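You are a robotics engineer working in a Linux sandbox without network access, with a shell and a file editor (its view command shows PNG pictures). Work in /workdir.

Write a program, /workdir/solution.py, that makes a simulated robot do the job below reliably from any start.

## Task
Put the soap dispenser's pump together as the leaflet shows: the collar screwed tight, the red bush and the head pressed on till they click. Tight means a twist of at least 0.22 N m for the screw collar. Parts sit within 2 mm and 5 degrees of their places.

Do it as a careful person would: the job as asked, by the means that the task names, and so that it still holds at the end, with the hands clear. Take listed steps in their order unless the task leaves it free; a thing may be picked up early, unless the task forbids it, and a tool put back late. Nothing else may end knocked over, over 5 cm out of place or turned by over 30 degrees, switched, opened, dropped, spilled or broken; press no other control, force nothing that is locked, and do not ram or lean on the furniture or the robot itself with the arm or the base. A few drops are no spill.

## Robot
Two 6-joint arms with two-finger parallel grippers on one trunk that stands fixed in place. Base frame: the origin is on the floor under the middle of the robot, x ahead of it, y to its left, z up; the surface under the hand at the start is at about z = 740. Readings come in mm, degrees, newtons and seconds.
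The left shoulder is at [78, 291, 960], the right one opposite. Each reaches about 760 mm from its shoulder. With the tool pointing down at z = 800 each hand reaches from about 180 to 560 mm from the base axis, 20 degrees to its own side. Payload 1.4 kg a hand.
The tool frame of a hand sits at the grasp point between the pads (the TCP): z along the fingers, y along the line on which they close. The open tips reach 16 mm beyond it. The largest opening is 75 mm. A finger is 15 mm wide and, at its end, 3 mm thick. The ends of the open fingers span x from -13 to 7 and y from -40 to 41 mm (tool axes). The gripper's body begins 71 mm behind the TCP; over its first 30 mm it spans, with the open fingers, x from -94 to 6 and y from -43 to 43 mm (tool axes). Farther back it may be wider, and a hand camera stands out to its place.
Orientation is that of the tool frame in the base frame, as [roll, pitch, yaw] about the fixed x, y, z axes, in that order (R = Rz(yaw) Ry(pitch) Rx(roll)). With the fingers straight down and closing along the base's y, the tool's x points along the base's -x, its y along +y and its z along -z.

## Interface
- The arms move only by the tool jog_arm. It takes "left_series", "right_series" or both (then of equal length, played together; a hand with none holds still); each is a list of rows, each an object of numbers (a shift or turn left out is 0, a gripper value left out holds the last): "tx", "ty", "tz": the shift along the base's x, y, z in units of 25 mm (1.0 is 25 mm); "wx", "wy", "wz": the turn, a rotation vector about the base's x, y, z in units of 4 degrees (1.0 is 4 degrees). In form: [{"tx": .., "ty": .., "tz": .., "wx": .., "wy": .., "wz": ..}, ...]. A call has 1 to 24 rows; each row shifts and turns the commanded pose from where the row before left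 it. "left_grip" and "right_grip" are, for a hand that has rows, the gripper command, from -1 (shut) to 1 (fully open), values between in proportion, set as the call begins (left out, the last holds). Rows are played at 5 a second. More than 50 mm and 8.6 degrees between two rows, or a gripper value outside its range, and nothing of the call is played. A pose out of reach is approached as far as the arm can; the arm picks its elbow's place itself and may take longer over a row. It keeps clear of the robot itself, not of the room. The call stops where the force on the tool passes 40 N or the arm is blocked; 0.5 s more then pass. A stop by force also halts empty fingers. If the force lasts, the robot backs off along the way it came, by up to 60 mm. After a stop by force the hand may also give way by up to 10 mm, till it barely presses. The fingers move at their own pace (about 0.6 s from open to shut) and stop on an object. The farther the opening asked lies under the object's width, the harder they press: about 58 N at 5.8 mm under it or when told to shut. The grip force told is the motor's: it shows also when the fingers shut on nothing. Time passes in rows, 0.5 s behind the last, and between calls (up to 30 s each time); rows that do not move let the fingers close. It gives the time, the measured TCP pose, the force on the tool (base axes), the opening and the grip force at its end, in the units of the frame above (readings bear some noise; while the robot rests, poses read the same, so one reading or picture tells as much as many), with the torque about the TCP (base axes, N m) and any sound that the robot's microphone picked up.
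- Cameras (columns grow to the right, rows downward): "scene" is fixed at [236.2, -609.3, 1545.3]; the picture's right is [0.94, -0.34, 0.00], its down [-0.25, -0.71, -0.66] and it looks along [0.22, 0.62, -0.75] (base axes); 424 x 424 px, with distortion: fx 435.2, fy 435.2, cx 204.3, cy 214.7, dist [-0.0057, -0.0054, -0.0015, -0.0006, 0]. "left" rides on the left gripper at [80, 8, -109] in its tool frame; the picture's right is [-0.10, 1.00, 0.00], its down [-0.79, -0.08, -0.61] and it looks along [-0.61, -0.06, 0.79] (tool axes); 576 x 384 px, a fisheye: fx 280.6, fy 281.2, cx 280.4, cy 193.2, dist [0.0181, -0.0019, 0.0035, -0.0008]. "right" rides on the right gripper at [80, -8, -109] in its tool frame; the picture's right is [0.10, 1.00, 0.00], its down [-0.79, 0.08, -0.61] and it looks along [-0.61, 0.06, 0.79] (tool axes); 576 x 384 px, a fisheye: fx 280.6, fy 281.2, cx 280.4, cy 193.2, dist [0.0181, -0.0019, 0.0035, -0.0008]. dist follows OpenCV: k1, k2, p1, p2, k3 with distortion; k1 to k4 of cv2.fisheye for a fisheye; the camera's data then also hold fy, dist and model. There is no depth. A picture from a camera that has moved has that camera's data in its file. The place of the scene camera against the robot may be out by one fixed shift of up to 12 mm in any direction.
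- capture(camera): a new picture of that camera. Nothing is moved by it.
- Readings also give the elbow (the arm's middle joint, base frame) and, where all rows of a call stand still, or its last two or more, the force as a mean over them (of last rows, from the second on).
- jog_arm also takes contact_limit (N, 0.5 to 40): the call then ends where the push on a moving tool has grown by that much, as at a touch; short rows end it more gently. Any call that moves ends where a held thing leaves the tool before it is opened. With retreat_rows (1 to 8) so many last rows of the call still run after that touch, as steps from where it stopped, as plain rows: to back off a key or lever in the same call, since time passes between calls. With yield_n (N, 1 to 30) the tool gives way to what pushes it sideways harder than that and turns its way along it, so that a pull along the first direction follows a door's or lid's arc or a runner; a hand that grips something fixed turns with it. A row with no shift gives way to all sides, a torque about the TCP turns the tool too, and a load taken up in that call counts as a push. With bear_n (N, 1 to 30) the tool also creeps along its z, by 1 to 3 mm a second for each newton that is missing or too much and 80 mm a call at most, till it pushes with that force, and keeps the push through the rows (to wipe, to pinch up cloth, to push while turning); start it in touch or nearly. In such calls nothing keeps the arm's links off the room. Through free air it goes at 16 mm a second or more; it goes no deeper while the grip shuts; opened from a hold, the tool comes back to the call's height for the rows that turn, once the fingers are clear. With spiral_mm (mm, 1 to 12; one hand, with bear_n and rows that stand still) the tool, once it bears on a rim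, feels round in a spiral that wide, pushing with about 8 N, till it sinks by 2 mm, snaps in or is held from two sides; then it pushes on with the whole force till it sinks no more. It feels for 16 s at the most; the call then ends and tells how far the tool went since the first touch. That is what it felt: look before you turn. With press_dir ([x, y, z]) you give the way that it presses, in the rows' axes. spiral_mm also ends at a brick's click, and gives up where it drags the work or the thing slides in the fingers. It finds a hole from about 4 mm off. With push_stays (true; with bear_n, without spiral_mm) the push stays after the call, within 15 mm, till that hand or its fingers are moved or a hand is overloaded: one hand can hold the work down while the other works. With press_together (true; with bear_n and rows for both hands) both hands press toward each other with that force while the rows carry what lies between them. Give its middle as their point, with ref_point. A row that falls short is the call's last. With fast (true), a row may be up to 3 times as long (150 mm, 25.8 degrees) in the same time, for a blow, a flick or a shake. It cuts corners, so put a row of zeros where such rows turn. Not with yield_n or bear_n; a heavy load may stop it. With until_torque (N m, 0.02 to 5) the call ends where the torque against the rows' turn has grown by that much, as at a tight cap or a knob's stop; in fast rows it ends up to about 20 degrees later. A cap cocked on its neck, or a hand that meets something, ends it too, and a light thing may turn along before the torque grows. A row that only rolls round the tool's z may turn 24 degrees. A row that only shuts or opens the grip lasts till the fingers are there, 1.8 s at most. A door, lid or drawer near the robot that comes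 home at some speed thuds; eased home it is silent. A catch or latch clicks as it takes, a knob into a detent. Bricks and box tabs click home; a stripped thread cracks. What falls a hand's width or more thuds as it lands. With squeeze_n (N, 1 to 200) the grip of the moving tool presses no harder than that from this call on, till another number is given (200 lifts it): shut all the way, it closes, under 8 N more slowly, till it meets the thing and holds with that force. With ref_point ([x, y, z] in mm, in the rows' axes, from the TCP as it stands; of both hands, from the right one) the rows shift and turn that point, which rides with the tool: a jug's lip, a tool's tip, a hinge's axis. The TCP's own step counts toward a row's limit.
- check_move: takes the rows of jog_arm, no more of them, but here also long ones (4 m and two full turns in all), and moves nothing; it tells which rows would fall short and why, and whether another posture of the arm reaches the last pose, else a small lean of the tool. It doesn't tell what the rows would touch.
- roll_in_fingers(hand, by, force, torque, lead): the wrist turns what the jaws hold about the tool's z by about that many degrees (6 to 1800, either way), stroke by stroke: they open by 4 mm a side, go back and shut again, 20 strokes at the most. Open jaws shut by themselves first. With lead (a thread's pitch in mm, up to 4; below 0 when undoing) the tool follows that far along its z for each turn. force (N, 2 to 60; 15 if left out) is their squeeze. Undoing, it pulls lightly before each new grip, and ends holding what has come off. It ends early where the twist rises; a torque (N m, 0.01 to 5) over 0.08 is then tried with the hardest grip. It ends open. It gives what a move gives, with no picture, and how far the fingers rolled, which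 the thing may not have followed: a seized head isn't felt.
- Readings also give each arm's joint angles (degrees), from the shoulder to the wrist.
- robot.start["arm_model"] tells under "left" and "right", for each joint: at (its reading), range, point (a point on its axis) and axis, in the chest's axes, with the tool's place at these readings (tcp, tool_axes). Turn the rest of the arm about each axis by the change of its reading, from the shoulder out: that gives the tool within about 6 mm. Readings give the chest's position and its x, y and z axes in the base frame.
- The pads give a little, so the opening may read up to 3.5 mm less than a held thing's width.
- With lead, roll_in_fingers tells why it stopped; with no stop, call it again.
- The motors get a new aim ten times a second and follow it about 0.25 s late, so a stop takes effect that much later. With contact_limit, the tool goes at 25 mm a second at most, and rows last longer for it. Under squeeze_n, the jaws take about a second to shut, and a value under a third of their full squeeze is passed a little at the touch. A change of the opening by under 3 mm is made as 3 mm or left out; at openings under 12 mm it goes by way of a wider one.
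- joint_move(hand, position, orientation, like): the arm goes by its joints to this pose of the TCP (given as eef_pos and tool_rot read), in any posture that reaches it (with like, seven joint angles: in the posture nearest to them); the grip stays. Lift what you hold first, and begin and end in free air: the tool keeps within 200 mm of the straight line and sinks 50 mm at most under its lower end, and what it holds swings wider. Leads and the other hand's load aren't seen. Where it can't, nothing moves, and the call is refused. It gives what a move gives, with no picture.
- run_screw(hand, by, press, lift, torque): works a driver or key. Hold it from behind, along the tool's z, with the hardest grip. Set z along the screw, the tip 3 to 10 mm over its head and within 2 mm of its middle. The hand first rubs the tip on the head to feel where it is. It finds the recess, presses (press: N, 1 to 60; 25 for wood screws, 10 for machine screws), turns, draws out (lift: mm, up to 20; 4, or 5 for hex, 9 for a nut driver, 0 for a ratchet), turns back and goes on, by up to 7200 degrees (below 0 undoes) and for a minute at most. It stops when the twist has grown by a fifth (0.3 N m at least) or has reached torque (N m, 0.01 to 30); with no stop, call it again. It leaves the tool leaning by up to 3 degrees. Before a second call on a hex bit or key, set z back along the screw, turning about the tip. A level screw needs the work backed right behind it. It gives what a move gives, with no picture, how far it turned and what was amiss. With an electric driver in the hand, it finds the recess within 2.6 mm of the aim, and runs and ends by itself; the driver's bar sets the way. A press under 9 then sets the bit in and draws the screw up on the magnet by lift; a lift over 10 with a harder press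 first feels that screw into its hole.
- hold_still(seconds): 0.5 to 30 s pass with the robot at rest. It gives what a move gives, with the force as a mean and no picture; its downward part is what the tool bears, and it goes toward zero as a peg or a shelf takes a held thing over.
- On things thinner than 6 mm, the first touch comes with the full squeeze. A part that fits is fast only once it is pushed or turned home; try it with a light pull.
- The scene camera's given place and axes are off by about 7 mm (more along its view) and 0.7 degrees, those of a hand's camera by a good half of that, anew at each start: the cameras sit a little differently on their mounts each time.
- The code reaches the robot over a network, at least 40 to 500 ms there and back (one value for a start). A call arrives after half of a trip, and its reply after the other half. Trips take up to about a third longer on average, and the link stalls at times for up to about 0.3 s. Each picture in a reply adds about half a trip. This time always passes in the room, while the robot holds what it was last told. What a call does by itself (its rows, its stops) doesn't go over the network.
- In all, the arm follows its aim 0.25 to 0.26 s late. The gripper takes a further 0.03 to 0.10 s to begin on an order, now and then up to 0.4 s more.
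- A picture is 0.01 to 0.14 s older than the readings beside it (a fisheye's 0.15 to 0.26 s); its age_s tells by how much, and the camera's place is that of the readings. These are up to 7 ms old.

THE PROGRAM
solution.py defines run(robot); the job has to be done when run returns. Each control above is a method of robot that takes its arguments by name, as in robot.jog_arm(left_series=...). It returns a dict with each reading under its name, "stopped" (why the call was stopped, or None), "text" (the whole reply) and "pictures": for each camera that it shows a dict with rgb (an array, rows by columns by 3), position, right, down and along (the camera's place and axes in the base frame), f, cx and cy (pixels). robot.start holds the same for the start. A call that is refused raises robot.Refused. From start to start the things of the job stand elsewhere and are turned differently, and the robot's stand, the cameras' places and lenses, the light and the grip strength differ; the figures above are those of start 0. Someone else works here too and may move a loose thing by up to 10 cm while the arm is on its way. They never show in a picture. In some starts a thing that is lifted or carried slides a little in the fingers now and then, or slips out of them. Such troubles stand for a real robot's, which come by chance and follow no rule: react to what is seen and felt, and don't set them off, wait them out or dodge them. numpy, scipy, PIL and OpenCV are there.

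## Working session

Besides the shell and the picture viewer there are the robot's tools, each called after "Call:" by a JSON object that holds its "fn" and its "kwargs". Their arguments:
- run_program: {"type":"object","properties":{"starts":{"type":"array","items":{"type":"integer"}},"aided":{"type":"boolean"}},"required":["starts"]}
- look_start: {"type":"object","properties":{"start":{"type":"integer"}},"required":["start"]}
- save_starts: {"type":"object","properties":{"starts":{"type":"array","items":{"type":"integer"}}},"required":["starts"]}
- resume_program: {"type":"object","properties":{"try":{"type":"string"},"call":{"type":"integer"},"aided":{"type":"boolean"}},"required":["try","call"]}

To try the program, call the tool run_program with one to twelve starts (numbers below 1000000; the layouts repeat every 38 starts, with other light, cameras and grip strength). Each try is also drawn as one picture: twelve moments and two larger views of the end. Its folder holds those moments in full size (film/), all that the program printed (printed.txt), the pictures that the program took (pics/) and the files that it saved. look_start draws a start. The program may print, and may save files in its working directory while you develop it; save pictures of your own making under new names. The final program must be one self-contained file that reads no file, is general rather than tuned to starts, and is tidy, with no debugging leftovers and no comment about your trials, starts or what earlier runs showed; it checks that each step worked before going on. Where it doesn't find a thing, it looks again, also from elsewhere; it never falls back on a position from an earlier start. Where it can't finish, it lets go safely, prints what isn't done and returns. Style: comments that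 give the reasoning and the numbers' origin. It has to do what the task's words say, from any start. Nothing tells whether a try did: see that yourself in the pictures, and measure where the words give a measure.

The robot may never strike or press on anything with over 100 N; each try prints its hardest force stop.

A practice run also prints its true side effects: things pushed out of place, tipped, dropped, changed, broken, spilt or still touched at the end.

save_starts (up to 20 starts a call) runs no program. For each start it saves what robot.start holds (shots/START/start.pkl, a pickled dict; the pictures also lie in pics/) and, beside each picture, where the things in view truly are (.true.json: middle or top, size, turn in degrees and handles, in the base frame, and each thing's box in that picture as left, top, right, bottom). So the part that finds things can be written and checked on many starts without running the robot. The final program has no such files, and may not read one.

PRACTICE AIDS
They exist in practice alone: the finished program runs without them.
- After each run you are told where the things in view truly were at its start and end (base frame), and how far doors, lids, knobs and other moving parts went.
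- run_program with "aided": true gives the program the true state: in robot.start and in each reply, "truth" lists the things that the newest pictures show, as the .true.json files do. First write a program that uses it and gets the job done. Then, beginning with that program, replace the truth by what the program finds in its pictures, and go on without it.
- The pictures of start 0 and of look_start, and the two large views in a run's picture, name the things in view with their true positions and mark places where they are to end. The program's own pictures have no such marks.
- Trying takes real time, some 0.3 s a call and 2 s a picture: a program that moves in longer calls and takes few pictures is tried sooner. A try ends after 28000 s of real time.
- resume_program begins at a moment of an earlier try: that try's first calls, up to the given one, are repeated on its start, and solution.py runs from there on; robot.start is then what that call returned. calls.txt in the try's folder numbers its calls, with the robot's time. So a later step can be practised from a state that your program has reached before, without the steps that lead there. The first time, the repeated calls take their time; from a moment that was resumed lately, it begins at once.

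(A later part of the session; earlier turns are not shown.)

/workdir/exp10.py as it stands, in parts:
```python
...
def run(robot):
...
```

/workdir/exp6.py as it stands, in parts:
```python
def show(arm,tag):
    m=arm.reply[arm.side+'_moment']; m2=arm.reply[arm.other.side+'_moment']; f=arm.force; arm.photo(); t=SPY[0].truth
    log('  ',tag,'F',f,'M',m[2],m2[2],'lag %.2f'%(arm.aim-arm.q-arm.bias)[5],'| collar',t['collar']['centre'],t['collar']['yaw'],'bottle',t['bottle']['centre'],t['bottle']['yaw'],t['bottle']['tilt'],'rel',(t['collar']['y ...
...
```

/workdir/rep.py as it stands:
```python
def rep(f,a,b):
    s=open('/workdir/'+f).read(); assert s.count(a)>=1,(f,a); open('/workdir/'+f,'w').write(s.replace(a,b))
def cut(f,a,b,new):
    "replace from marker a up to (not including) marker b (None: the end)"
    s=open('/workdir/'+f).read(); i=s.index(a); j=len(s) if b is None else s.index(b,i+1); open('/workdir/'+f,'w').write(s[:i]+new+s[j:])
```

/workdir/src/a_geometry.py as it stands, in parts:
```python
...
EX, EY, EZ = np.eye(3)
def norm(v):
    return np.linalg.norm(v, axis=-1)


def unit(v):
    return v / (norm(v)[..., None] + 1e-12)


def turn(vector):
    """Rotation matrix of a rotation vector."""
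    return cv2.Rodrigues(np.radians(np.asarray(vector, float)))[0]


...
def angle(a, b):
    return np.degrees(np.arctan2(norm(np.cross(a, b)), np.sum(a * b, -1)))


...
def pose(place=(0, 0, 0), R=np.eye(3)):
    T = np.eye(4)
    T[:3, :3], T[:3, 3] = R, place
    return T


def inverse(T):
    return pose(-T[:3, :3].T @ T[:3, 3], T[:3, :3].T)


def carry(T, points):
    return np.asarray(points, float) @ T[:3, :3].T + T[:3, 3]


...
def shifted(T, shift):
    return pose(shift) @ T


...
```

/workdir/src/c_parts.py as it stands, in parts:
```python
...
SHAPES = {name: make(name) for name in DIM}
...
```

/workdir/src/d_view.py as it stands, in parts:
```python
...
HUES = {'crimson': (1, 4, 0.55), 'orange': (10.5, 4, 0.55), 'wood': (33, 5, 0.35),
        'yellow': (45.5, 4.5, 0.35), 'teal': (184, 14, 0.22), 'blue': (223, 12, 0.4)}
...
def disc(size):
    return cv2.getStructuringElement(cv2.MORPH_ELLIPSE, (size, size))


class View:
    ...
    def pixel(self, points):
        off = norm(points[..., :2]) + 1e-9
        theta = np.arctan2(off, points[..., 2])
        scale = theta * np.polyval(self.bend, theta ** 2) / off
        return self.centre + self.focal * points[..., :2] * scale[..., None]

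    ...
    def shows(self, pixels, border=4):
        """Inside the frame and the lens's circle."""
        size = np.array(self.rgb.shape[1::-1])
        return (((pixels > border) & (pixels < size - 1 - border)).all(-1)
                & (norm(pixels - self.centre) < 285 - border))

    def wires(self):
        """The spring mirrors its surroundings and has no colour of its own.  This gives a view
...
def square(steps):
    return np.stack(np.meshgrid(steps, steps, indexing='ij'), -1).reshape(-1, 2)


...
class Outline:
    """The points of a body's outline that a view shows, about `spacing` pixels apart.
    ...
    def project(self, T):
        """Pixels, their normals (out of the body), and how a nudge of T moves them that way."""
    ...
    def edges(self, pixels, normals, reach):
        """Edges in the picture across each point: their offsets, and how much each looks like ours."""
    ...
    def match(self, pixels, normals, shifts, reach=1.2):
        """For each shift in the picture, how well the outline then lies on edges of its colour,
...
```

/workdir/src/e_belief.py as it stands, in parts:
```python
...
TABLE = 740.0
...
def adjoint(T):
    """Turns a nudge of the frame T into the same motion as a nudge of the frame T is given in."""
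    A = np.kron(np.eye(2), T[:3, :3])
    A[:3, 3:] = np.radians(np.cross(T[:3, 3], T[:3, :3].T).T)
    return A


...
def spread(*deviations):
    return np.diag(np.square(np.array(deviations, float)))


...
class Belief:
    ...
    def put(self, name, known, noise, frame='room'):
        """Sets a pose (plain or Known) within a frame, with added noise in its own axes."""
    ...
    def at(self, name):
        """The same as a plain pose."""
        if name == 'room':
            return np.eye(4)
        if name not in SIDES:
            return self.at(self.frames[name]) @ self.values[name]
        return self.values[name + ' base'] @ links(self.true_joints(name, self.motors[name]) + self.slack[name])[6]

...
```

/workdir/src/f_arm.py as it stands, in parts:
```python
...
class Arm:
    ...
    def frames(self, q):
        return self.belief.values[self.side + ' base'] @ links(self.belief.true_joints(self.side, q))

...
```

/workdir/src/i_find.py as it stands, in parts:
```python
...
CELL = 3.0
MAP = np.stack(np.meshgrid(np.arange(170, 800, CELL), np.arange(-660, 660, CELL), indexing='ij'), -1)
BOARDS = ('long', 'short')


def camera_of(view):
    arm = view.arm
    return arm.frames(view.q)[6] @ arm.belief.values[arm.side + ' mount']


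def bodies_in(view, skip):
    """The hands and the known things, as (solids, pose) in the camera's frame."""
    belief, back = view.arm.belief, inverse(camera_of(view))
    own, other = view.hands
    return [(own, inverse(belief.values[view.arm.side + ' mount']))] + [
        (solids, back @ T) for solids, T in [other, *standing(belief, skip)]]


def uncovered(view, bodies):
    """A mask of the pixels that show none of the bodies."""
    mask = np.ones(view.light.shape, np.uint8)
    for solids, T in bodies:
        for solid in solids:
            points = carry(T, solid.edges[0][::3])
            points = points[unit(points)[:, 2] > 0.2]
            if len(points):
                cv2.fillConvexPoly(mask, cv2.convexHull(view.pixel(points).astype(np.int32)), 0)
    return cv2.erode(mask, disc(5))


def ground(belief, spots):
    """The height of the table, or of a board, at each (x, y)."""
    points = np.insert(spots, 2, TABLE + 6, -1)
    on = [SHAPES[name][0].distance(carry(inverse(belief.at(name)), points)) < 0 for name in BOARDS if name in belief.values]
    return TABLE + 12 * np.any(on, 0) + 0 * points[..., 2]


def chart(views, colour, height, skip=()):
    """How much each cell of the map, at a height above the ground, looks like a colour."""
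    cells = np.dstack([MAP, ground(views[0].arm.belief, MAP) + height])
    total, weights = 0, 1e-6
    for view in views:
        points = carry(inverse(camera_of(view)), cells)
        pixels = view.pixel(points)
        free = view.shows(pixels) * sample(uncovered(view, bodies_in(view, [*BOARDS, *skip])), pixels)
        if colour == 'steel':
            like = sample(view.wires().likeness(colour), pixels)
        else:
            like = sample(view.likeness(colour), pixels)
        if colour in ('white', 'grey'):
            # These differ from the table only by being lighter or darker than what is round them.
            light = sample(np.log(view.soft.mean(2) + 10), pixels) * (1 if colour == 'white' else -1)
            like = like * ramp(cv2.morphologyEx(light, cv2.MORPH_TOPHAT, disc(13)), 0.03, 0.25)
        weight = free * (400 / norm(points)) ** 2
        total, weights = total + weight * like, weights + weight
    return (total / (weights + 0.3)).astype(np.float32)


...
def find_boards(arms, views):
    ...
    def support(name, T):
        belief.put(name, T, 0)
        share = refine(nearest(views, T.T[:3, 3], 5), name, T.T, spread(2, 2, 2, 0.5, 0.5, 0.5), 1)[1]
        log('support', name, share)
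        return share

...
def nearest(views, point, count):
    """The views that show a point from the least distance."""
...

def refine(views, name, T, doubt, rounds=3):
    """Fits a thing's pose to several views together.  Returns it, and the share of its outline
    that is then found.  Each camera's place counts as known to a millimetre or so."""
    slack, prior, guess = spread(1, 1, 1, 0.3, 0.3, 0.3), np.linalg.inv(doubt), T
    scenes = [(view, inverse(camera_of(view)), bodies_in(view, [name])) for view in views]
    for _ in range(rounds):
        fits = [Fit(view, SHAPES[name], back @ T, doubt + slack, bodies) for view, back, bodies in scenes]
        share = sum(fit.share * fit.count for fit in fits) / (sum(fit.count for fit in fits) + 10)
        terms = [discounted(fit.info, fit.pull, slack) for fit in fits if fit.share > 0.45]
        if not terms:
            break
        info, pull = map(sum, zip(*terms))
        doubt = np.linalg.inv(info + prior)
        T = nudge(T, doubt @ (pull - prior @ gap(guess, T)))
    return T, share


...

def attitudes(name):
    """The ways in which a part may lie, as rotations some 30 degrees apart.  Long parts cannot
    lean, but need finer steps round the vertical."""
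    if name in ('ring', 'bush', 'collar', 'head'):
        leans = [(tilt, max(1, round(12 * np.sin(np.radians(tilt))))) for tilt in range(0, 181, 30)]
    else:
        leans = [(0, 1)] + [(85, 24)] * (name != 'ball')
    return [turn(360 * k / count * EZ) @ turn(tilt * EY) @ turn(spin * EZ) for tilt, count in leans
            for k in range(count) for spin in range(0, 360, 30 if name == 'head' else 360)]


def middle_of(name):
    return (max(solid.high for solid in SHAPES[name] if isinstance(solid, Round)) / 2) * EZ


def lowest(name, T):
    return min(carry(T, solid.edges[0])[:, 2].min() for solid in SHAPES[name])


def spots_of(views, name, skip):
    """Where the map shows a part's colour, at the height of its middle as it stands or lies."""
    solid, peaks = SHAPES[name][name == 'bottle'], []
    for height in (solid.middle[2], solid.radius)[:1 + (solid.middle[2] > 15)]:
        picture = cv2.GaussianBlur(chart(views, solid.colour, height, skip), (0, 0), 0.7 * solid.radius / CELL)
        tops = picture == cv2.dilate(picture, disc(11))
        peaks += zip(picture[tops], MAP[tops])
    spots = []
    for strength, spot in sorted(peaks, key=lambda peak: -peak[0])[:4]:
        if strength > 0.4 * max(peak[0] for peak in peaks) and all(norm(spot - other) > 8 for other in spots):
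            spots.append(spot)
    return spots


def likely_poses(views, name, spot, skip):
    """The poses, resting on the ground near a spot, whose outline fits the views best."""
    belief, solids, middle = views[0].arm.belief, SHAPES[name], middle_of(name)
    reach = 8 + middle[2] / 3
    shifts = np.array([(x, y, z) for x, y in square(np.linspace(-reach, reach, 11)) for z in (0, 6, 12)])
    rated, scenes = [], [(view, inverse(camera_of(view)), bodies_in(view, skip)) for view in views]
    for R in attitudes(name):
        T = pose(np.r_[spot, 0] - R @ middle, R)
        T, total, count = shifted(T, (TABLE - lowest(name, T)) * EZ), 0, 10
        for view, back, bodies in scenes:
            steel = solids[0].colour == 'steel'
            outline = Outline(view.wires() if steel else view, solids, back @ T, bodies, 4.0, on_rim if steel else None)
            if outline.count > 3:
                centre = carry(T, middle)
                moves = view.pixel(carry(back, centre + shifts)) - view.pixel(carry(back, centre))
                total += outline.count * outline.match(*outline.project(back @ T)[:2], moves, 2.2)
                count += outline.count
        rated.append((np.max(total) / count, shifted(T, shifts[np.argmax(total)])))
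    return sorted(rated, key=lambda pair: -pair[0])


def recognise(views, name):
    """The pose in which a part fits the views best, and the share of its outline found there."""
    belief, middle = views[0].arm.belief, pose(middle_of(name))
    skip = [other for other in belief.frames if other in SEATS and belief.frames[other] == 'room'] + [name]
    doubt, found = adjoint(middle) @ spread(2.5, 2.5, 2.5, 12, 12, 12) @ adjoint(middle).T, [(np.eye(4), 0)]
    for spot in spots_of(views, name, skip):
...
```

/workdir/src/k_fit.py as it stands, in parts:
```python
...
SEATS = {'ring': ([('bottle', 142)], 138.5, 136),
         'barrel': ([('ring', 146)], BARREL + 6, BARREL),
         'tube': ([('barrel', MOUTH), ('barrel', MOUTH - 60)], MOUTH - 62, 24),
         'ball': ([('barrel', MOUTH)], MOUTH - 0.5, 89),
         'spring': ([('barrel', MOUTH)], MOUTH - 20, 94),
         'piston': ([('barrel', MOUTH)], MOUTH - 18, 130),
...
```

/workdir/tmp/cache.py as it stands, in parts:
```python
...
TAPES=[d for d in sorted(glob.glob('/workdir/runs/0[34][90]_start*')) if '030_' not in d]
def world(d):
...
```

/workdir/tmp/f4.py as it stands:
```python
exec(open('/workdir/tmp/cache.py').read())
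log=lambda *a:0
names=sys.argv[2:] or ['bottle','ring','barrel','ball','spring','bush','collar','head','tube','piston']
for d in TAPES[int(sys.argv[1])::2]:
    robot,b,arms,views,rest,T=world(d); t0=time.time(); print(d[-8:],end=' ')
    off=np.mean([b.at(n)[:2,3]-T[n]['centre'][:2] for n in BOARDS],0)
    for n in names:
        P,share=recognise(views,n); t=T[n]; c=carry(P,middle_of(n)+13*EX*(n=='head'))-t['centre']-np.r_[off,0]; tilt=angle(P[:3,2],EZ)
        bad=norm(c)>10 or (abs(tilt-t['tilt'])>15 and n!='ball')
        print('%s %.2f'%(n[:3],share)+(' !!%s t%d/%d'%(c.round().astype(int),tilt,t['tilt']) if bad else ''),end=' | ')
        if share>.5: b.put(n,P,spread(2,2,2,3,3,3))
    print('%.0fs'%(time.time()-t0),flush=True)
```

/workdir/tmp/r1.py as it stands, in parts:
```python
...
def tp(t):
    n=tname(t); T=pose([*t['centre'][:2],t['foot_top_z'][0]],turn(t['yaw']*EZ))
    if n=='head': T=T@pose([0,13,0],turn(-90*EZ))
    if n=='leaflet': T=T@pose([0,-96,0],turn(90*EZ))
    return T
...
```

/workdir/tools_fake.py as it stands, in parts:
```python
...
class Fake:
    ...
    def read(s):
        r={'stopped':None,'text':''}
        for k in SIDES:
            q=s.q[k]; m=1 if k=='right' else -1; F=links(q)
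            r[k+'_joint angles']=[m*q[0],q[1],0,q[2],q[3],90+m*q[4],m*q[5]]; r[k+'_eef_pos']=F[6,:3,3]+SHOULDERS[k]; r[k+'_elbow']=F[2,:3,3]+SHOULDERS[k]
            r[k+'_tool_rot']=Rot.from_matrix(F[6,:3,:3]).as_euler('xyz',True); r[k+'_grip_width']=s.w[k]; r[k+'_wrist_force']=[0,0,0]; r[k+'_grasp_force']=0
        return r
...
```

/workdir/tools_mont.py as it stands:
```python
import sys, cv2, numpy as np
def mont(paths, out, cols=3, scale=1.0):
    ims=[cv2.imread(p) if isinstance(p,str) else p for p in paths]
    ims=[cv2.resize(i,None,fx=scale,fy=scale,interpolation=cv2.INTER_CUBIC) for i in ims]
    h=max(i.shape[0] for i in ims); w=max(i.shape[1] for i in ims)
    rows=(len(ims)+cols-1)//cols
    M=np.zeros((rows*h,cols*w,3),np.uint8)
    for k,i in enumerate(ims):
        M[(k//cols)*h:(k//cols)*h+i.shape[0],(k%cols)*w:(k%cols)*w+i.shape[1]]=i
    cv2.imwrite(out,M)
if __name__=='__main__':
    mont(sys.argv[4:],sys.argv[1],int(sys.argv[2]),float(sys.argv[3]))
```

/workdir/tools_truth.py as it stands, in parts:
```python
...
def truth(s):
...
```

View /workdir/tmp/m.png

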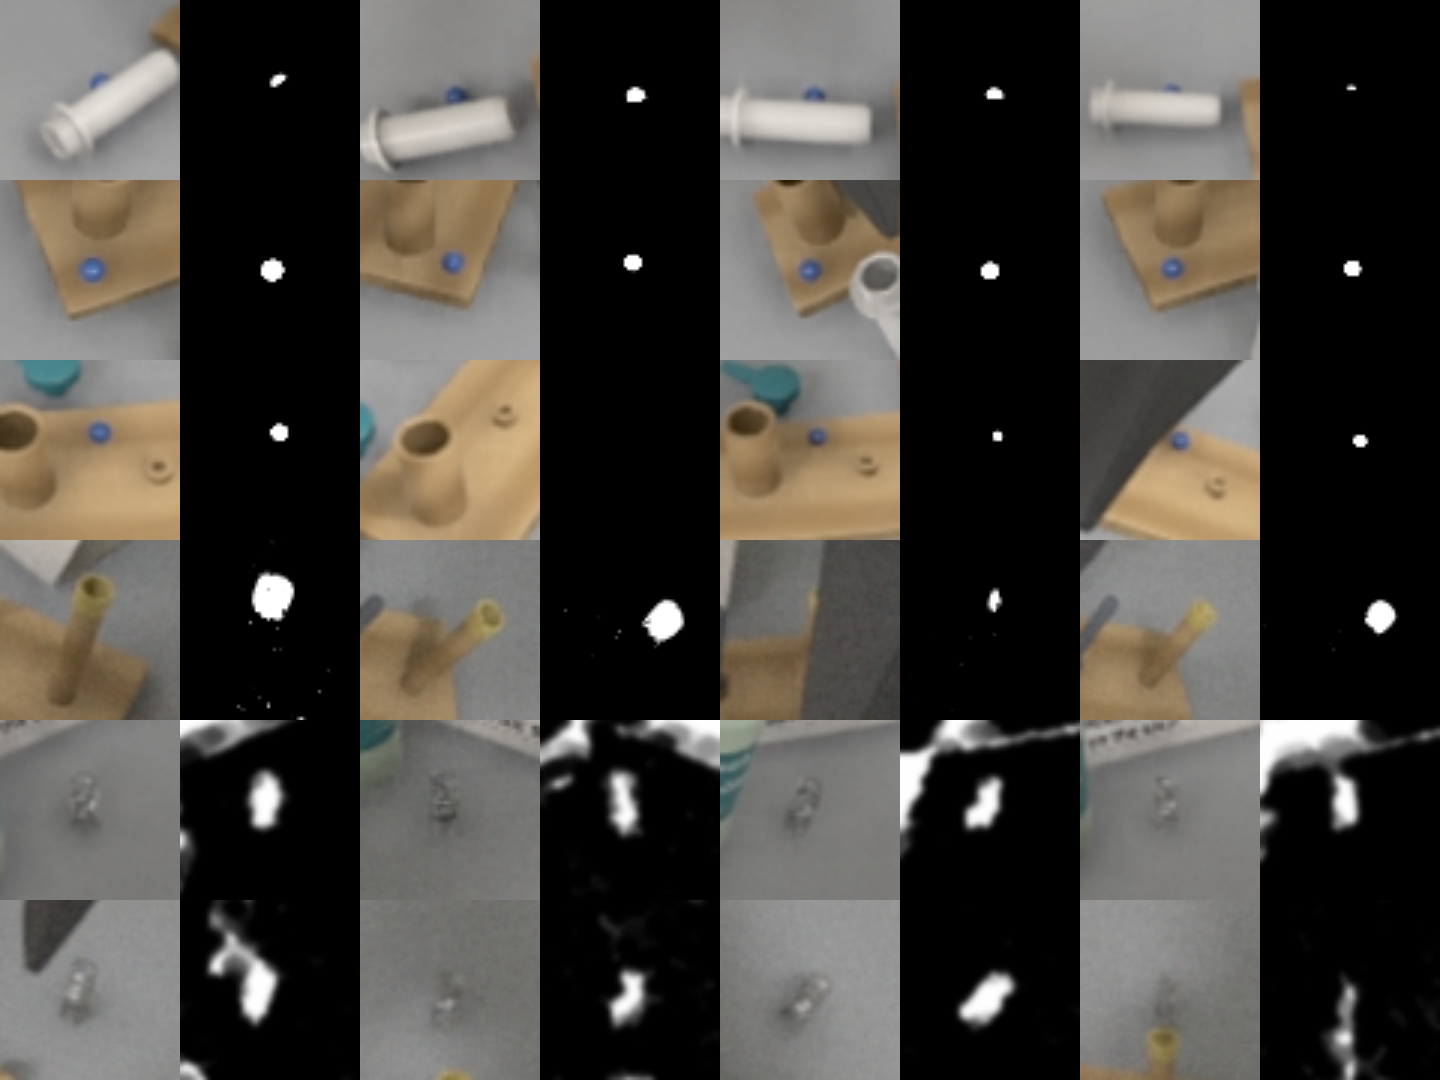

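```bash
cd /workdir; export OMP_NUM_THREADS=1; python3 - <<'E'
from rep import *
cut('src/i_find.py','def uncovered(','def ground(','''def uncovered(view, bodies):
    """A mask of the pixels that show none of the bodies.  Of a board's top only the rim counts."""
    mask = np.ones(view.light.shape, np.uint8)
    for solids, T in bodies:
        for solid in solids:
            points = carry(T, solid.edges[0][::3])
            points = points[unit(points)[:, 2] > 0.2]
            pixels = view.pixel(points).astype(np.int32)
            if solid.colour == 'wood' and isinstance(solid, Block):
                mask[tuple(pixels[view.shows(pixels)].T[::-1])] = 0
            elif len(points):
                cv2.fillConvexPoly(mask, cv2.convexHull(pixels), 0)
    return cv2.erode(mask, disc(7))


''')
rep('src/i_find.py','bodies_in(view, [*BOARDS, *skip])','bodies_in(view, skip)')
cut('src/i_find.py','def spots_of(',None,'''def spots_of(views, name, skip):
    """Where the map shows a part's colour, at the height of its middle as it stands or lies.
    Of the tube in its holder only the cup shows."""
    solid, peaks = SHAPES[name][name == 'bottle'], []
    for height in (66 if name == 'tube' else solid.middle[2], solid.radius)[:1 + (solid.middle[2] > 15)]:
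        picture = cv2.GaussianBlur(chart(views, solid.colour, height, skip), (0, 0), 0.7 * solid.radius / CELL)
        tops = picture == cv2.dilate(picture, disc(11))
        peaks += zip(picture[tops], MAP[tops])
    spots = []
    for strength, spot in sorted(peaks, key=lambda peak: -peak[0])[:4]:
        if strength > 0.5 * max(peak[0] for peak in peaks) and all(norm(spot - other) > 8 for other in spots):
            spots.append(spot)
    return spots


def likely_poses(views, name, spot, skip):
    """The poses, resting on the table or a board near a spot, whose outlines fit the views best.
    Each view in turn weeds out two thirds of them."""
    solids, middle, floor = SHAPES[name], middle_of(name), ground(views[0].arm.belief, spot)
    reach, steel = 8 + middle[2] / 3, name == 'spring'
    shifts = np.array([(x, y, TABLE + z - floor) for x, y in square(np.linspace(-reach, reach, 11)) for z in (0, 6, 12)])
    poses = [pose(np.r_[spot, 0] - R @ middle, R) for R in attitudes(name)]
    rated = [[shifted(T, (floor - lowest(name, T)) * EZ), 0 * shifts[:, 0], 10] for T in poses]
    for view in views:
        back, bodies = inverse(camera_of(view)), bodies_in(view, skip)
        for entry in rated:
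            T, centre = back @ entry[0], carry(entry[0], middle)
            outline = Outline(view.wires() if steel else view, solids, T, bodies, 4.0, on_rim if steel else None)
            if outline.count > 3:
                moves = view.pixel(carry(back, centre + shifts)) - view.pixel(carry(back, centre))
                entry[1] += outline.count * outline.match(*outline.project(T)[:2], moves, 2.2)
                entry[2] += outline.count
        rated = sorted(rated, key=lambda entry: -entry[1].max() / entry[2])[:max(12, len(rated) // 3)]
    return [(score.max() / count, shifted(T, shifts[score.argmax()])) for T, score, count in rated]


def recognise(views, name, tries=3):
    """The pose in which a part fits the views best, and the share of its outline found there.
    Loose parts of its own colour may have been taken for it, so they don't count as known."""
    belief, middle = views[0].arm.belief, pose(middle_of(name))
    skip = [other for other in SEATS if other == name or belief.frames.get(other) == 'room'
            and SHAPES[other][0].colour == SHAPES[name][0].colour]
    doubt, rated = adjoint(middle) @ spread(2.5, 2.5, 2.5, 12, 12, 12) @ adjoint(middle).T, []
    for spot in spots_of(views, name, skip + [name] + list(BOARDS) * (name != 'spring')):
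        near = nearest(views, np.r_[spot, TABLE + 25], 3)
        if near:
            rated += [(score, T, near) for score, T in likely_poses(near, name, spot, skip + [name])]
    found = [(np.eye(4), 0)]
    for score, T, near in sorted(rated, key=lambda entry: -entry[0])[:tries]:
        found.append(refine(near, name, T, doubt))
        log('   try', name, T[:3, 3], '%.2f' % score, angle(T[:3, 2], EZ).round(), '->', angle(found[-1][0][:3, 2], EZ).round(), '%.2f' % found[-1][1])
    return max(found, key=lambda pair: pair[1])
''')
rep('tmp/f4.py',"'ring','barrel','ball','spring','bush','collar','head','tube','piston'","'barrel','collar','head','ring','bush','ball','tube','piston','spring'")
E
cat > tmp/prof.py <<'E'
exec(open('/workdir/tmp/cache.py').read())
import cProfile,pstats
robot,b,arms,views,rest,T=world(TAPES[0])
def go():
    for n in ['bottle','barrel','collar','head','ring','bush','ball','tube','piston','spring']:
        t0=time.time(); P,s=recognise(views,n); b.put(n,P,spread(2,2,2,3,3,3)); print(n,'%.1f'%(time.time()-t0))
log=lambda *a:0
cProfile.run('go()','/tmp/p.out'); pstats.Stats('/tmp/p.out').sort_stats('cumtime').print_stats(28)
E
python3 tmp/prof.py | cut -c1-130 | grep -v "^$"
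```

```text
bottle 8.0
barrel 3.8
collar 2.0
head 11.0
ring 1.7
bush 1.7
ball 0.8
tube 1.8
piston 2.8
spring 2.3
Sun Dec 27 05:10:39 2026    /tmp/p.out
         16977782 function calls (16975416 primitive calls) in 35.561 seconds
   Ordered by: cumulative time
   List reduced from 271 to 28 due to restriction <28>
   ncalls  tottime  percall  cumtime  percall filename:lineno(function)
        1    0.000    0.000   35.873   35.873 {built-in method builtins.exec}
        1    0.000    0.000   35.873   35.873 <string>:1(<module>)
        1    0.001    0.001   35.873   35.873 /workdir/tmp/prof.py:4(go)
       10    0.063    0.006   35.870    3.587 /workdir/src/i_find.py:253(recognise)
       21    0.183    0.009   19.339    0.921 /workdir/src/i_find.py:232(likely_poses)
     3595    0.424    0.000   15.629    0.004 /workdir/src/d_view.py:103(__init__)
     7440    0.921    0.000   10.180    0.001 /workdir/src/b_solids.py:156(hidden)
       28    0.007    0.000    8.392    0.300 /workdir/src/i_find.py:172(refine)
      240    0.212    0.001    8.331    0.035 /workdir/src/d_view.py:208(__init__)
       10    0.259    0.026    7.674    0.767 /workdir/src/i_find.py:217(spots_of)
     2701    1.115    0.000    7.209    0.003 /workdir/src/d_view.py:156(match)
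       15    0.221    0.015    6.416    0.428 /workdir/src/i_find.py:49(chart)
   281192    0.342    0.000    6.165    0.000 /workdir/src/a_geometry.py:16(norm)
     8103    1.513    0.000    5.285    0.001 /workdir/src/d_view.py:162(<genexpr>)
   477118    4.940    0.000    4.940    0.000 {method 'reduce' of 'numpy.ufunc' objects}
     4239    0.796    0.000    3.469    0.001 /workdir/src/b_solids.py:58(outline)
    22348    0.057    0.000    3.376    0.000 /workdir/src/d_view.py:86(sample)
    22348    2.929    0.000    2.929    0.000 {remap}
    32939    1.154    0.000    2.895    0.000 /workdir/src/d_view.py:35(pixel)
     4911    0.310    0.000    1.821    0.000 /workdir/src/d_view.py:120(project)
     4955    0.884    0.000    1.417    0.000 /workdir/src/b_solids.py:75(blocks)
     1971    0.294    0.000    1.272    0.001 /workdir/src/d_view.py:141(edges)
     4155    0.380    0.000    1.191    0.000 /workdir/src/d_view.py:48(shows)
```

```bash
cd /workdir; export OMP_NUM_THREADS=1; python3 - <<'E'
from rep import *
rep('src/a_geometry.py',"return np.linalg.norm(v, axis=-1)","return np.sqrt(np.einsum('...i,...i', v, v))")
E
(python3 tmp/f4.py 0 > tmp/o0.txt 2>&1 &  python3 tmp/f4.py 1 > tmp/o1.txt 2>&1; wait); cat tmp/o0.txt tmp/o1.txt | sed 's/  */ /g; s/ | / /g'
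```

```text
9_start0 bot 0.99 bar 0.92 col 0.95 hea 0.51 !![-180 -256 0] t5/0 rin 0.86 !![ 2 -1 -1] t136/0 bus 0.90 !![-2 0 -3] t17/180 bal 0.78 tub 0.71 pis 0.81 spr 1.16 33s
_start10 bot 0.98 bar 0.94 col 0.93 hea 0.91 rin 0.88 bus 0.80 !![1 2 5] t142/0 bal 0.78 tub 0.83 pis 0.79 spr 1.33 36s
_start12 bot 0.99 bar 0.93 col 0.93 hea 0.90 rin 0.92 bus 0.82 !![-1 1 7] t177/0 bal 0.00 !![-587 -320 -740] t0/0 tub 0.66 pis 0.85 spr 1.52 36s
_start14 bot 0.97 bar 0.93 col 0.94 hea 0.91 rin 0.74 !![1 0 3] t157/33 bus 0.90 !![ 0 0 -3] t14/180 bal 0.76 tub 0.88 !![ 1 -6 -8] t7/0 pis 0.78 spr 1.16 37s
_start21 bot 0.99 bar 0.87 col 0.92 hea 0.28 !![ -54 -536 7] t19/0 rin 0.76 bus 0.88 bal 0.75 tub 0.63 pis 0.78 spr 1.26 38s
9_start3 bot 0.97 bar 0.95 col 0.88 hea 0.91 rin 0.90 bus 0.83 !![-2 1 -3] t16/180 bal 0.78 tub 0.63 pis 0.78 spr 1.20 32s
_start15 bot 0.99 bar 0.94 col 0.92 hea 0.93 rin 0.73 !![-1 0 4] t143/0 bus 0.92 bal 0.76 tub 0.59 pis 0.78 spr 1.63 32s
_start26 bot 1.00 bar 0.94 col 0.83 hea 0.88 rin 0.92 bus 0.91 bal 0.77 tub 0.75 pis 0.74 spr 1.47 27s
_start32 bot 0.96 bar 0.92 col 0.92 hea 0.93 rin 0.91 bus 0.81 !![-2 0 5] t142/0 bal 0.78 tub 0.59 pis 0.79 spr 1.43 29s
_start39 bot 0.93 bar 0.96 col 0.95 hea 0.44 !![ -64 -245 -23] t56/0 rin 0.92 bus 0.83 !![2 1 1] t165/90 bal 0.79 tub 0.46 !![-4 4 -3] t15/0 pis 0.77 spr 1.58 34s
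_start52 bot 0.90 bar 0.83 col 0.93 hea 0.90 rin 0.73 !![1 1 4] t157/33 bus 0.88 !![-2 0 -1] t15/180 bal 0.76 tub 0.82 pis 0.67 spr 1.13 28s
0_start7 bot 0.99 bar 0.91 col 0.90 hea 0.92 rin 0.86 !![-1 1 6] t172/0 bus 0.81 !![ 0 -1 3] t141/0 bal 0.77 tub 0.72 pis 0.80 spr 1.34 24s
9_start1 bot 1.01 bar 0.93 col 0.95 hea 0.45 !![ -63 -242 -20] t38/0 rin 0.92 bus 0.78 !![2 0 1] t170/90 bal 0.78 tub 0.70 pis 0.87 spr 1.67 24s
_start11 bot 1.04 bar 0.87 col 0.95 hea 0.46 !![ 13 -372 -3] t14/90 rin 0.94 bus 0.80 !![-2 1 4] t150/0 bal 0.75 tub 0.78 pis 0.87 spr 1.70 31s
_start13 bot 0.97 bar 0.92 col 0.93 hea 0.72 !![ 26 -335 -6] t31/0 rin 0.81 !![ 0 -3 5] t171/0 bus 0.74 !![2 0 5] t139/0 bal 0.77 tub 0.82 pis 0.78 spr 1.53 28s
_start19 bot 0.98 bar 0.94 col 0.93 hea 0.58 !![ 199 -233 3] t21/0 rin 0.90 bus 0.84 !![ 2 -2 3] t149/0 bal 0.77 tub 0.75 pis 0.79 spr 1.32 38s
_start22 bot 0.98 bar 0.92 col 0.93 hea 0.89 rin 0.76 !![-2 0 4] t62/46 bus 0.91 bal 0.69 tub 0.64 pis 0.80 spr 1.51 35s
9_start6 bot 0.98 bar 0.87 col 0.95 hea 0.92 !![-4 -1 4] t15/0 rin 0.89 bus 0.76 !![ 1 -1 3] t138/0 bal 0.76 tub 0.71 pis 0.81 spr 1.12 35s
0_start2 bot 1.01 bar 0.92 col 0.95 hea 0.90 rin 0.93 bus 0.79 !![4 1 3] t176/0 bal 0.79 tub 0.79 pis 0.64 !![-316 623 -32] t85/0 spr 1.55 28s
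_start29 bot 1.01 bar 0.91 col 0.94 hea 0.57 !![ 181 -474 -6] t54/0 rin 0.80 !![-2 -1 -1] t60/44 bus 0.82 !![ 0 -2 2] t141/0 bal 0.76 tub 0.71 pis 0.81 spr 1.48 31s
_start33 bot 0.98 bar 0.95 col 0.95 hea 0.93 rin 0.92 bus 0.83 !![0 0 4] t178/0 bal 0.79 tub 0.72 pis 0.80 spr 1.70 33s
0_start5 bot 0.96 bar 0.91 col 0.93 hea 0.91 rin 0.92 bus 0.80 !![ 0 -1 2] t141/0 bal 0.78 tub 0.59 pis 0.83 spr 1.49 30s
_start60 bot 1.00 bar 0.94 col 0.94 hea 0.93 rin 0.77 !![ 0 -1 1] t132/46 bus 0.92 bal 0.71 tub 0.69 pis 0.82 spr 1.53 28s
0_start9 bot 0.98 bar 0.90 col 0.95 hea 0.92 rin 0.92 bus 0.76 !![ 2 -1 -1] t171/0 bal 0.77 tub 0.76 pis 0.64 !![-53 119 -37] t97/0 spr 1.29 31s
```

```bash
cd /workdir; export OMP_NUM_THREADS=1; python3 - <<'E'
from rep import *
cut('src/i_find.py','def attitudes(','def middle_of(','''def attitudes(name):
    """The ways in which a part may lie, as one list of rotations for each tilt.  They are some 30
    degrees apart; long parts cannot lean, but need finer steps round the vertical."""
    if name in ('ring', 'bush', 'collar', 'head'):
        leans = [(tilt, max(1, round(12 * np.sin(np.radians(tilt))))) for tilt in range(0, 181, 30)]
    else:
        leans = [(0, 1)] + [(87, 24)] * (name != 'ball') + [(180, 1)] * (name == 'barrel')
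    return [[turn(360 * k / count * EZ) @ turn(tilt * EY) @ turn(spin * EZ) for k in range(count)
             for spin in range(0, 360, 30 if name == 'head' else 360)] for tilt, count in leans]


''')
cut('src/i_find.py','def spots_of(',None,'''def spots_of(views, name, skip):
    """Where the map shows a part's colour, at the height of its middle as it stands or lies; and
    for the tube and the piston, their holders on the long board."""
    solid, peaks = SHAPES[name][name == 'bottle'], []
    for height in (solid.middle[2], solid.radius)[:1 + (solid.middle[2] > 15)]:
        picture = cv2.GaussianBlur(chart(views, solid.colour, height, skip), (0, 0), 0.7 * solid.radius / CELL)
        tops = picture == cv2.dilate(picture, disc(11))
        peaks += zip(picture[tops], MAP[tops])
    spots = [carry(views[0].arm.belief.at('long'), HOLDERS[name])[:2]] if name in HOLDERS else []
    for strength, spot in sorted(peaks, key=lambda peak: -peak[0])[:4]:
        if strength > 0.5 * max(peak[0] for peak in peaks) and all(norm(spot - other) > 12 for other in spots):
            spots.append(spot)
    return spots


def likeliest(views, name, turns, spot, skip):
    """Of the rotations, resting on the table or a board near a spot, the pose whose outline fits
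    the views best.  Each view in turn weeds out two thirds."""
    solids, middle, floor = SHAPES[name], middle_of(name), ground(views[0].arm.belief, spot)
    reach = 8 + middle[2] / 3
    shifts = np.array([(x, y, TABLE + z - floor) for x, y in square(np.linspace(-reach, reach, 13)) for z in (0, 6, 12)])
    poses = [pose(np.r_[spot, 0] - R @ middle, R) for R in turns]
    rated = [[shifted(T, (floor - lowest(name, T)) * EZ), 0 * shifts[:, 0], 10] for T in poses]
    for view in views:
        back, bodies = inverse(camera_of(view)), bodies_in(view, skip)
        for entry in rated:
            T, centre = back @ entry[0], carry(entry[0], middle)
            outline = Outline(view.wires() if name == 'spring' else view, solids, T, bodies, 4.0, on_rim)
            if outline.count > 3:
                moves = view.pixel(carry(back, centre + shifts)) - view.pixel(carry(back, centre))
                entry[1] += outline.count * outline.match(*outline.project(T)[:2], moves, 2.0)
                entry[2] += outline.count
        rated = sorted(rated, key=lambda entry: -entry[1].max() / entry[2])[:max(4, len(rated) // 3)]
    T, score, count = rated[0]
    return score.max() / count, shifted(T, shifts[score.argmax()])


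def recognise(views, name):
    """The pose in which a part fits the views best, and the share of its outline found there.
    Other things are masked only where they could be taken for it."""
    belief, middle = views[0].arm.belief, pose(middle_of(name))
    loose = [other for other in SEATS if belief.frames.get(other) == 'room'] + [name]
    skip = (loose if SHAPES[name][0].colour in HUES else [name]) + list(BOARDS) * (name != 'spring')
    doubt, rated = adjoint(middle) @ spread(2.5, 2.5, 2.5, 12, 12, 12) @ adjoint(middle).T, []
    for spot in spots_of(views, name, skip):
        near = nearest(views, np.r_[spot, TABLE + 25], 3)
        if near:
            rated += [(*likeliest(near, name, turns, spot, loose), near) for turns in attitudes(name)]
    found = [(np.eye(4), 0)]
    for score, T, near in rated:
        if score > 0.7 * max(entry[0] for entry in rated):
            found.append(refine(near, name, T, doubt, loose))
            log('   try', name, T[:3, 3], '%.2f' % score, angle(T[:3, 2], EZ).round(), '->', angle(found[-1][0][:3, 2], EZ).round(), '%.2f' % found[-1][1])
    return max(found, key=lambda pair: pair[1])
''')
rep('src/i_find.py','def refine(views, name, T, doubt, rounds=3):','def refine(views, name, T, doubt, skip=(), rounds=3):')
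rep('src/i_find.py','bodies_in(view, [name])) for view in views]','bodies_in(view, [name, *skip])) for view in views]')
rep('src/i_find.py','spread(2, 2, 2, 0.5, 0.5, 0.5), 1)','spread(2, 2, 2, 0.5, 0.5, 0.5), rounds=1)')
rep('src/i_find.py',"BOARDS = ('long', 'short')\n","BOARDS = ('long', 'short')\nHOLDERS = {'tube': (128, 0, 0), 'piston': (64, 0, 0)}\n")
E
cat > tmp/f6.py <<'E'
"close-ups"
exec(open('/workdir/tmp/cache.py').read())
log=lambda *a:L.append(a)
for d in TAPES[int(sys.argv[1])::2]:
    L=[]; robot,b,arms,views,rest,T=world(d); t0=time.time(); print(d[-8:],end=' ')
    off=np.mean([b.at(n)[:2,3]-T[n]['centre'][:2] for n in BOARDS],0)
    t=T['bottle']; P,_=refine(nearest(views,np.array(t['centre'],float),3),'bottle',pose(np.r_[t['centre'][:2]+off,t['foot_top_z'][0]]),spread(3,3,1,1,1,1)); b.put('bottle',P,spread(2,2,2,1,1,1))
    for n in sys.argv[2:] or ('ring','bush','barrel','collar','head','ball','spring'):
        V=[v for v in rest if v.tag==n]; L=[]
        if not V: continue
        P,share=recognise(V,n); t=V[-1].truth[n]; c=carry(P,middle_of(n)+13*EX*(n=='head'))-t['centre']-np.r_[off,0]; tilt=angle(P[:3,2],EZ)
        bad=norm(c)>10 or (abs(tilt-t['tilt'])>8 and n!='ball')
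        wrong=[float(l[-1]) for l in L if abs(l[-2]-tilt)>25 and n!='ball']
        print('%s %.2f/%.2f'%(n[:3],share,max(wrong+[0]))+(' !!%s t%d/%d'%(c.round().astype(int),tilt,t['tilt']) if bad else ''),end=' ')
        if share>.5: b.put(n,P,spread(2,2,2,3,3,3))
    print('%.0fs'%(time.time()-t0),flush=True)
E
(python3 tmp/f6.py 0 > tmp/o0.txt 2>&1 &  python3 tmp/f6.py 1 > tmp/o1.txt 2>&1; wait); cat tmp/o0.txt tmp/o1.txt | sed 's/  */ /g; s/ | / /g'
```

```text
9_start0 rin 0.96/0.60 bus 0.81/0.00 bar 0.93/0.54 col 0.86/0.64 hea 0.94/0.69 bal 0.68/0.00 !![-8 2 11] t2/0 spr 1.31/0.00 16s
_start10 rin 0.88/0.60 bus 0.94/0.75 bar 0.93/0.00 col 0.82/0.54 hea 0.94/0.62 bal 0.72/0.00 spr 1.20/0.00 14s
_start12 rin 0.94/0.60 bus 0.91/0.71 bar 0.96/0.54 col 0.93/0.00 hea 0.88/0.80 bal 0.47/0.00 spr 1.33/0.00 30s
_start14 0s
_start21 rin 0.78/0.70 bus 0.90/0.76 bar 0.82/0.41 col 0.85/0.58 hea 0.86/0.73 bal 0.74/0.00 spr 1.15/0.00 21s
9_start3 rin 0.95/0.62 bus 0.90/0.88 !![-2 0 -5] t4/180 bar 0.93/0.73 col 0.78/0.69 hea 0.93/0.69 bal 0.72/0.00 spr 1.38/1.18 14s
_start15 rin 0.86/0.74 bus 0.94/0.67 bar 0.95/0.48 col 0.80/0.51 hea 0.93/0.76 bal 0.72/0.00 spr 1.12/0.93 !![-235 509 4] t80/0 22s
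_start26 rin 0.95/0.61 bus 0.93/0.73 bar 0.62/0.50 !![-1 47 13] t2/0 col 0.77/0.57 hea 0.93/0.56 bal 0.60/0.00 !![ 13 -3 -12] t1/0 spr 1.24/0.00 23s
_start32 rin 0.96/0.58 bus 0.93/0.76 bar 0.94/0.00 col 0.91/0.71 hea 0.93/0.61 bal 0.72/0.00 spr 0.93/0.00 22s
_start39 rin 0.95/0.58 bus 0.88/0.75 bar 0.93/0.00 col 0.88/0.00 hea 0.92/0.00 bal 0.55/0.00 !![ 9 2 -6] t0/0 spr 1.16/0.00 19s
_start52 1s
0_start7 rin 0.90/0.57 bus 0.90/0.75 bar 0.85/0.00 col 0.70/0.54 hea 0.89/0.86 !![-2 -5 7] t32/180 bal 0.73/0.00 !![-9 5 11] t2/0 spr 1.37/0.00 21s
9_start1 bus 0.89/0.65 bar 0.90/0.54 4s
_start11 rin 0.96/0.58 bus 0.89/0.74 bar 0.90/0.64 col 0.92/0.00 hea 0.65/0.49 bal 0.37/0.00 !![-13 2 11] t2/0 spr 1.49/0.00 18s
_start13 rin 0.95/0.62 bus 0.91/0.75 bar 0.92/0.72 col 0.88/0.62 hea 0.93/0.75 bal 0.72/0.00 spr 1.43/0.95 18s
_start19 rin 0.92/0.64 bus 0.94/0.76 bar 0.94/0.64 col 0.93/0.64 hea 0.73/0.65 !![ 210 -252 6] t163/0 bal 0.71/0.00 spr 1.03/0.00 24s
_start22 1s
9_start6 rin 0.95/0.59 bus 0.87/0.69 bar 0.93/0.58 col 0.90/0.00 hea 0.88/0.00 bal 0.65/0.00 !![-8 3 11] t1/0 spr 1.38/0.00 23s
0_start2 rin 0.94/0.65 bus 0.92/0.77 bar 0.91/0.56 col 0.93/0.41 hea 0.94/0.68 bal 0.72/0.00 spr 0.97/0.90 !![-1 0 11] t14/0 18s
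_start29 rin 0.33/0.27 !![ 1 0 -5] t35/44 bus 0.90/0.73 bar 0.86/0.00 col 0.90/0.00 hea 0.95/0.60 bal 0.74/0.00 !![-8 0 11] t0/0 spr 1.43/0.00 15s
_start33 rin 0.94/0.59 bus 0.92/0.63 bar 0.93/0.00 col 0.92/0.35 hea 0.93/0.67 bal 0.71/0.00 spr 1.22/0.00 28s
0_start5 rin 0.95/0.54 bus 0.91/0.76 bar 0.93/0.00 col 0.84/0.29 hea 0.91/0.61 bal 0.71/0.00 spr 1.52/0.00 20s
_start60 bus 0.92/0.80 bar 0.97/0.64 spr 1.37/0.00 8s
0_start9 rin 0.91/0.50 bus 0.91/0.74 bar 0.20/0.00 !![ 18 -32 -14] t87/0 col 0.92/0.32 hea 0.73/0.70 !![-1 0 -4] t17/0 bal 0.52/0.00 !![ 11 -4 -12] t0/0 spr 1.30/0.00 !![ 7 -1 0] t8/0 26s
```

```bash
cd /workdir; export OMP_NUM_THREADS=1; cat > tmp/f7.py <<'E'
exec(open('/workdir/tmp/cache.py').read())
ims=[]
def crop(v,c,marks,r=45,size=240):
    u=v.pixel(carry(inverse(camera_of(v)),[c]))[0]; box=np.array([u-r,u+r]).clip(0,[575,383])
    im=show(v,marks,3,rot=False); lo,hi=(box*3).astype(int); im=im[lo[1]:hi[1],lo[0]:hi[0]]
    return cv2.resize(im,(size,size))[::-1,::-1] if im.size else np.zeros((size,size,3),np.uint8)
for arg in sys.argv[1:]:
    s,n=arg.split(':'); d=[d for d in TAPES if d.endswith('start'+s)][0]
    robot,b,arms,views,rest,T=world(d); V=[v for v in rest if v.tag==n]; t=V[-1].truth[n]; print(arg,t['centre'],t['tilt'],T[n]['centre'])
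    off=np.mean([b.at(n)[:2,3]-T[n]['centre'][:2] for n in BOARDS],0)
    tb=T['bottle']; P,_=refine(nearest(views,np.array(tb['centre'],float),3),'bottle',pose(np.r_[tb['centre'][:2]+off,tb['foot_top_z'][0]]),spread(3,3,1,1,1,1)); b.put('bottle',P,spread(2,2,2,1,1,1))
    log=(lambda *a:0) if os.environ.get('Q') else print
    P,share=recognise(V,n); c=np.array(t['centre'],float)+np.r_[off,0]
    for v in (V*2)[:2]:
        o=Outline(v,SHAPES[n],inverse(camera_of(v))@P,bodies_in(v,SEATS),3)
        ims.append(crop(v,c,[(o.project(inverse(camera_of(v))@P)[0],(0,255,0))] if o.count else [],60 if n=='barrel' else 40))
mont(ims,'/workdir/tmp/m.png',6,1)
E
Q=1 python3 tmp/f7.py 3:bush 15:spring 26:barrel 7:head 11:head 19:head 29:ring 9:barrel 9:head 21:ring 2:spring 7:collar| cut -c1-90
```

```text
3:bush [579.0, 62.0, 747.0] 180 [579.0, 62.0, 747.0]
15:spring [423.0, -152.0, 758.0] 0 [423.0, -152.0, 758.0]
26:barrel [437.0, 479.0, 780.0] 0 [437.0, 479.0, 780.0]
7:head [390.0, 326.0, 753.0] 180 [365.0, 228.0, 753.0]
11:head [448.0, 136.0, 762.0] 90 [448.0, 136.0, 762.0]
19:head [347.0, -32.0, 753.0] 0 [357.0, -60.0, 753.0]
29:ring [518.0, -278.0, 752.0] 44 [518.0, -278.0, 752.0]
9:barrel [413.0, -13.0, 780.0] 0 [413.0, -13.0, 780.0]
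9:head [579.0, 327.0, 753.0] 0 [579.0, 327.0, 753.0]
21:ring [604.0, -224.0, 751.0] 38 [604.0, -224.0, 751.0]
2:spring [421.0, -188.0, 758.0] 0 [421.0, -188.0, 758.0]
7:collar [337.0, -107.0, 758.0] 20 [337.0, -107.0, 758.0]
```

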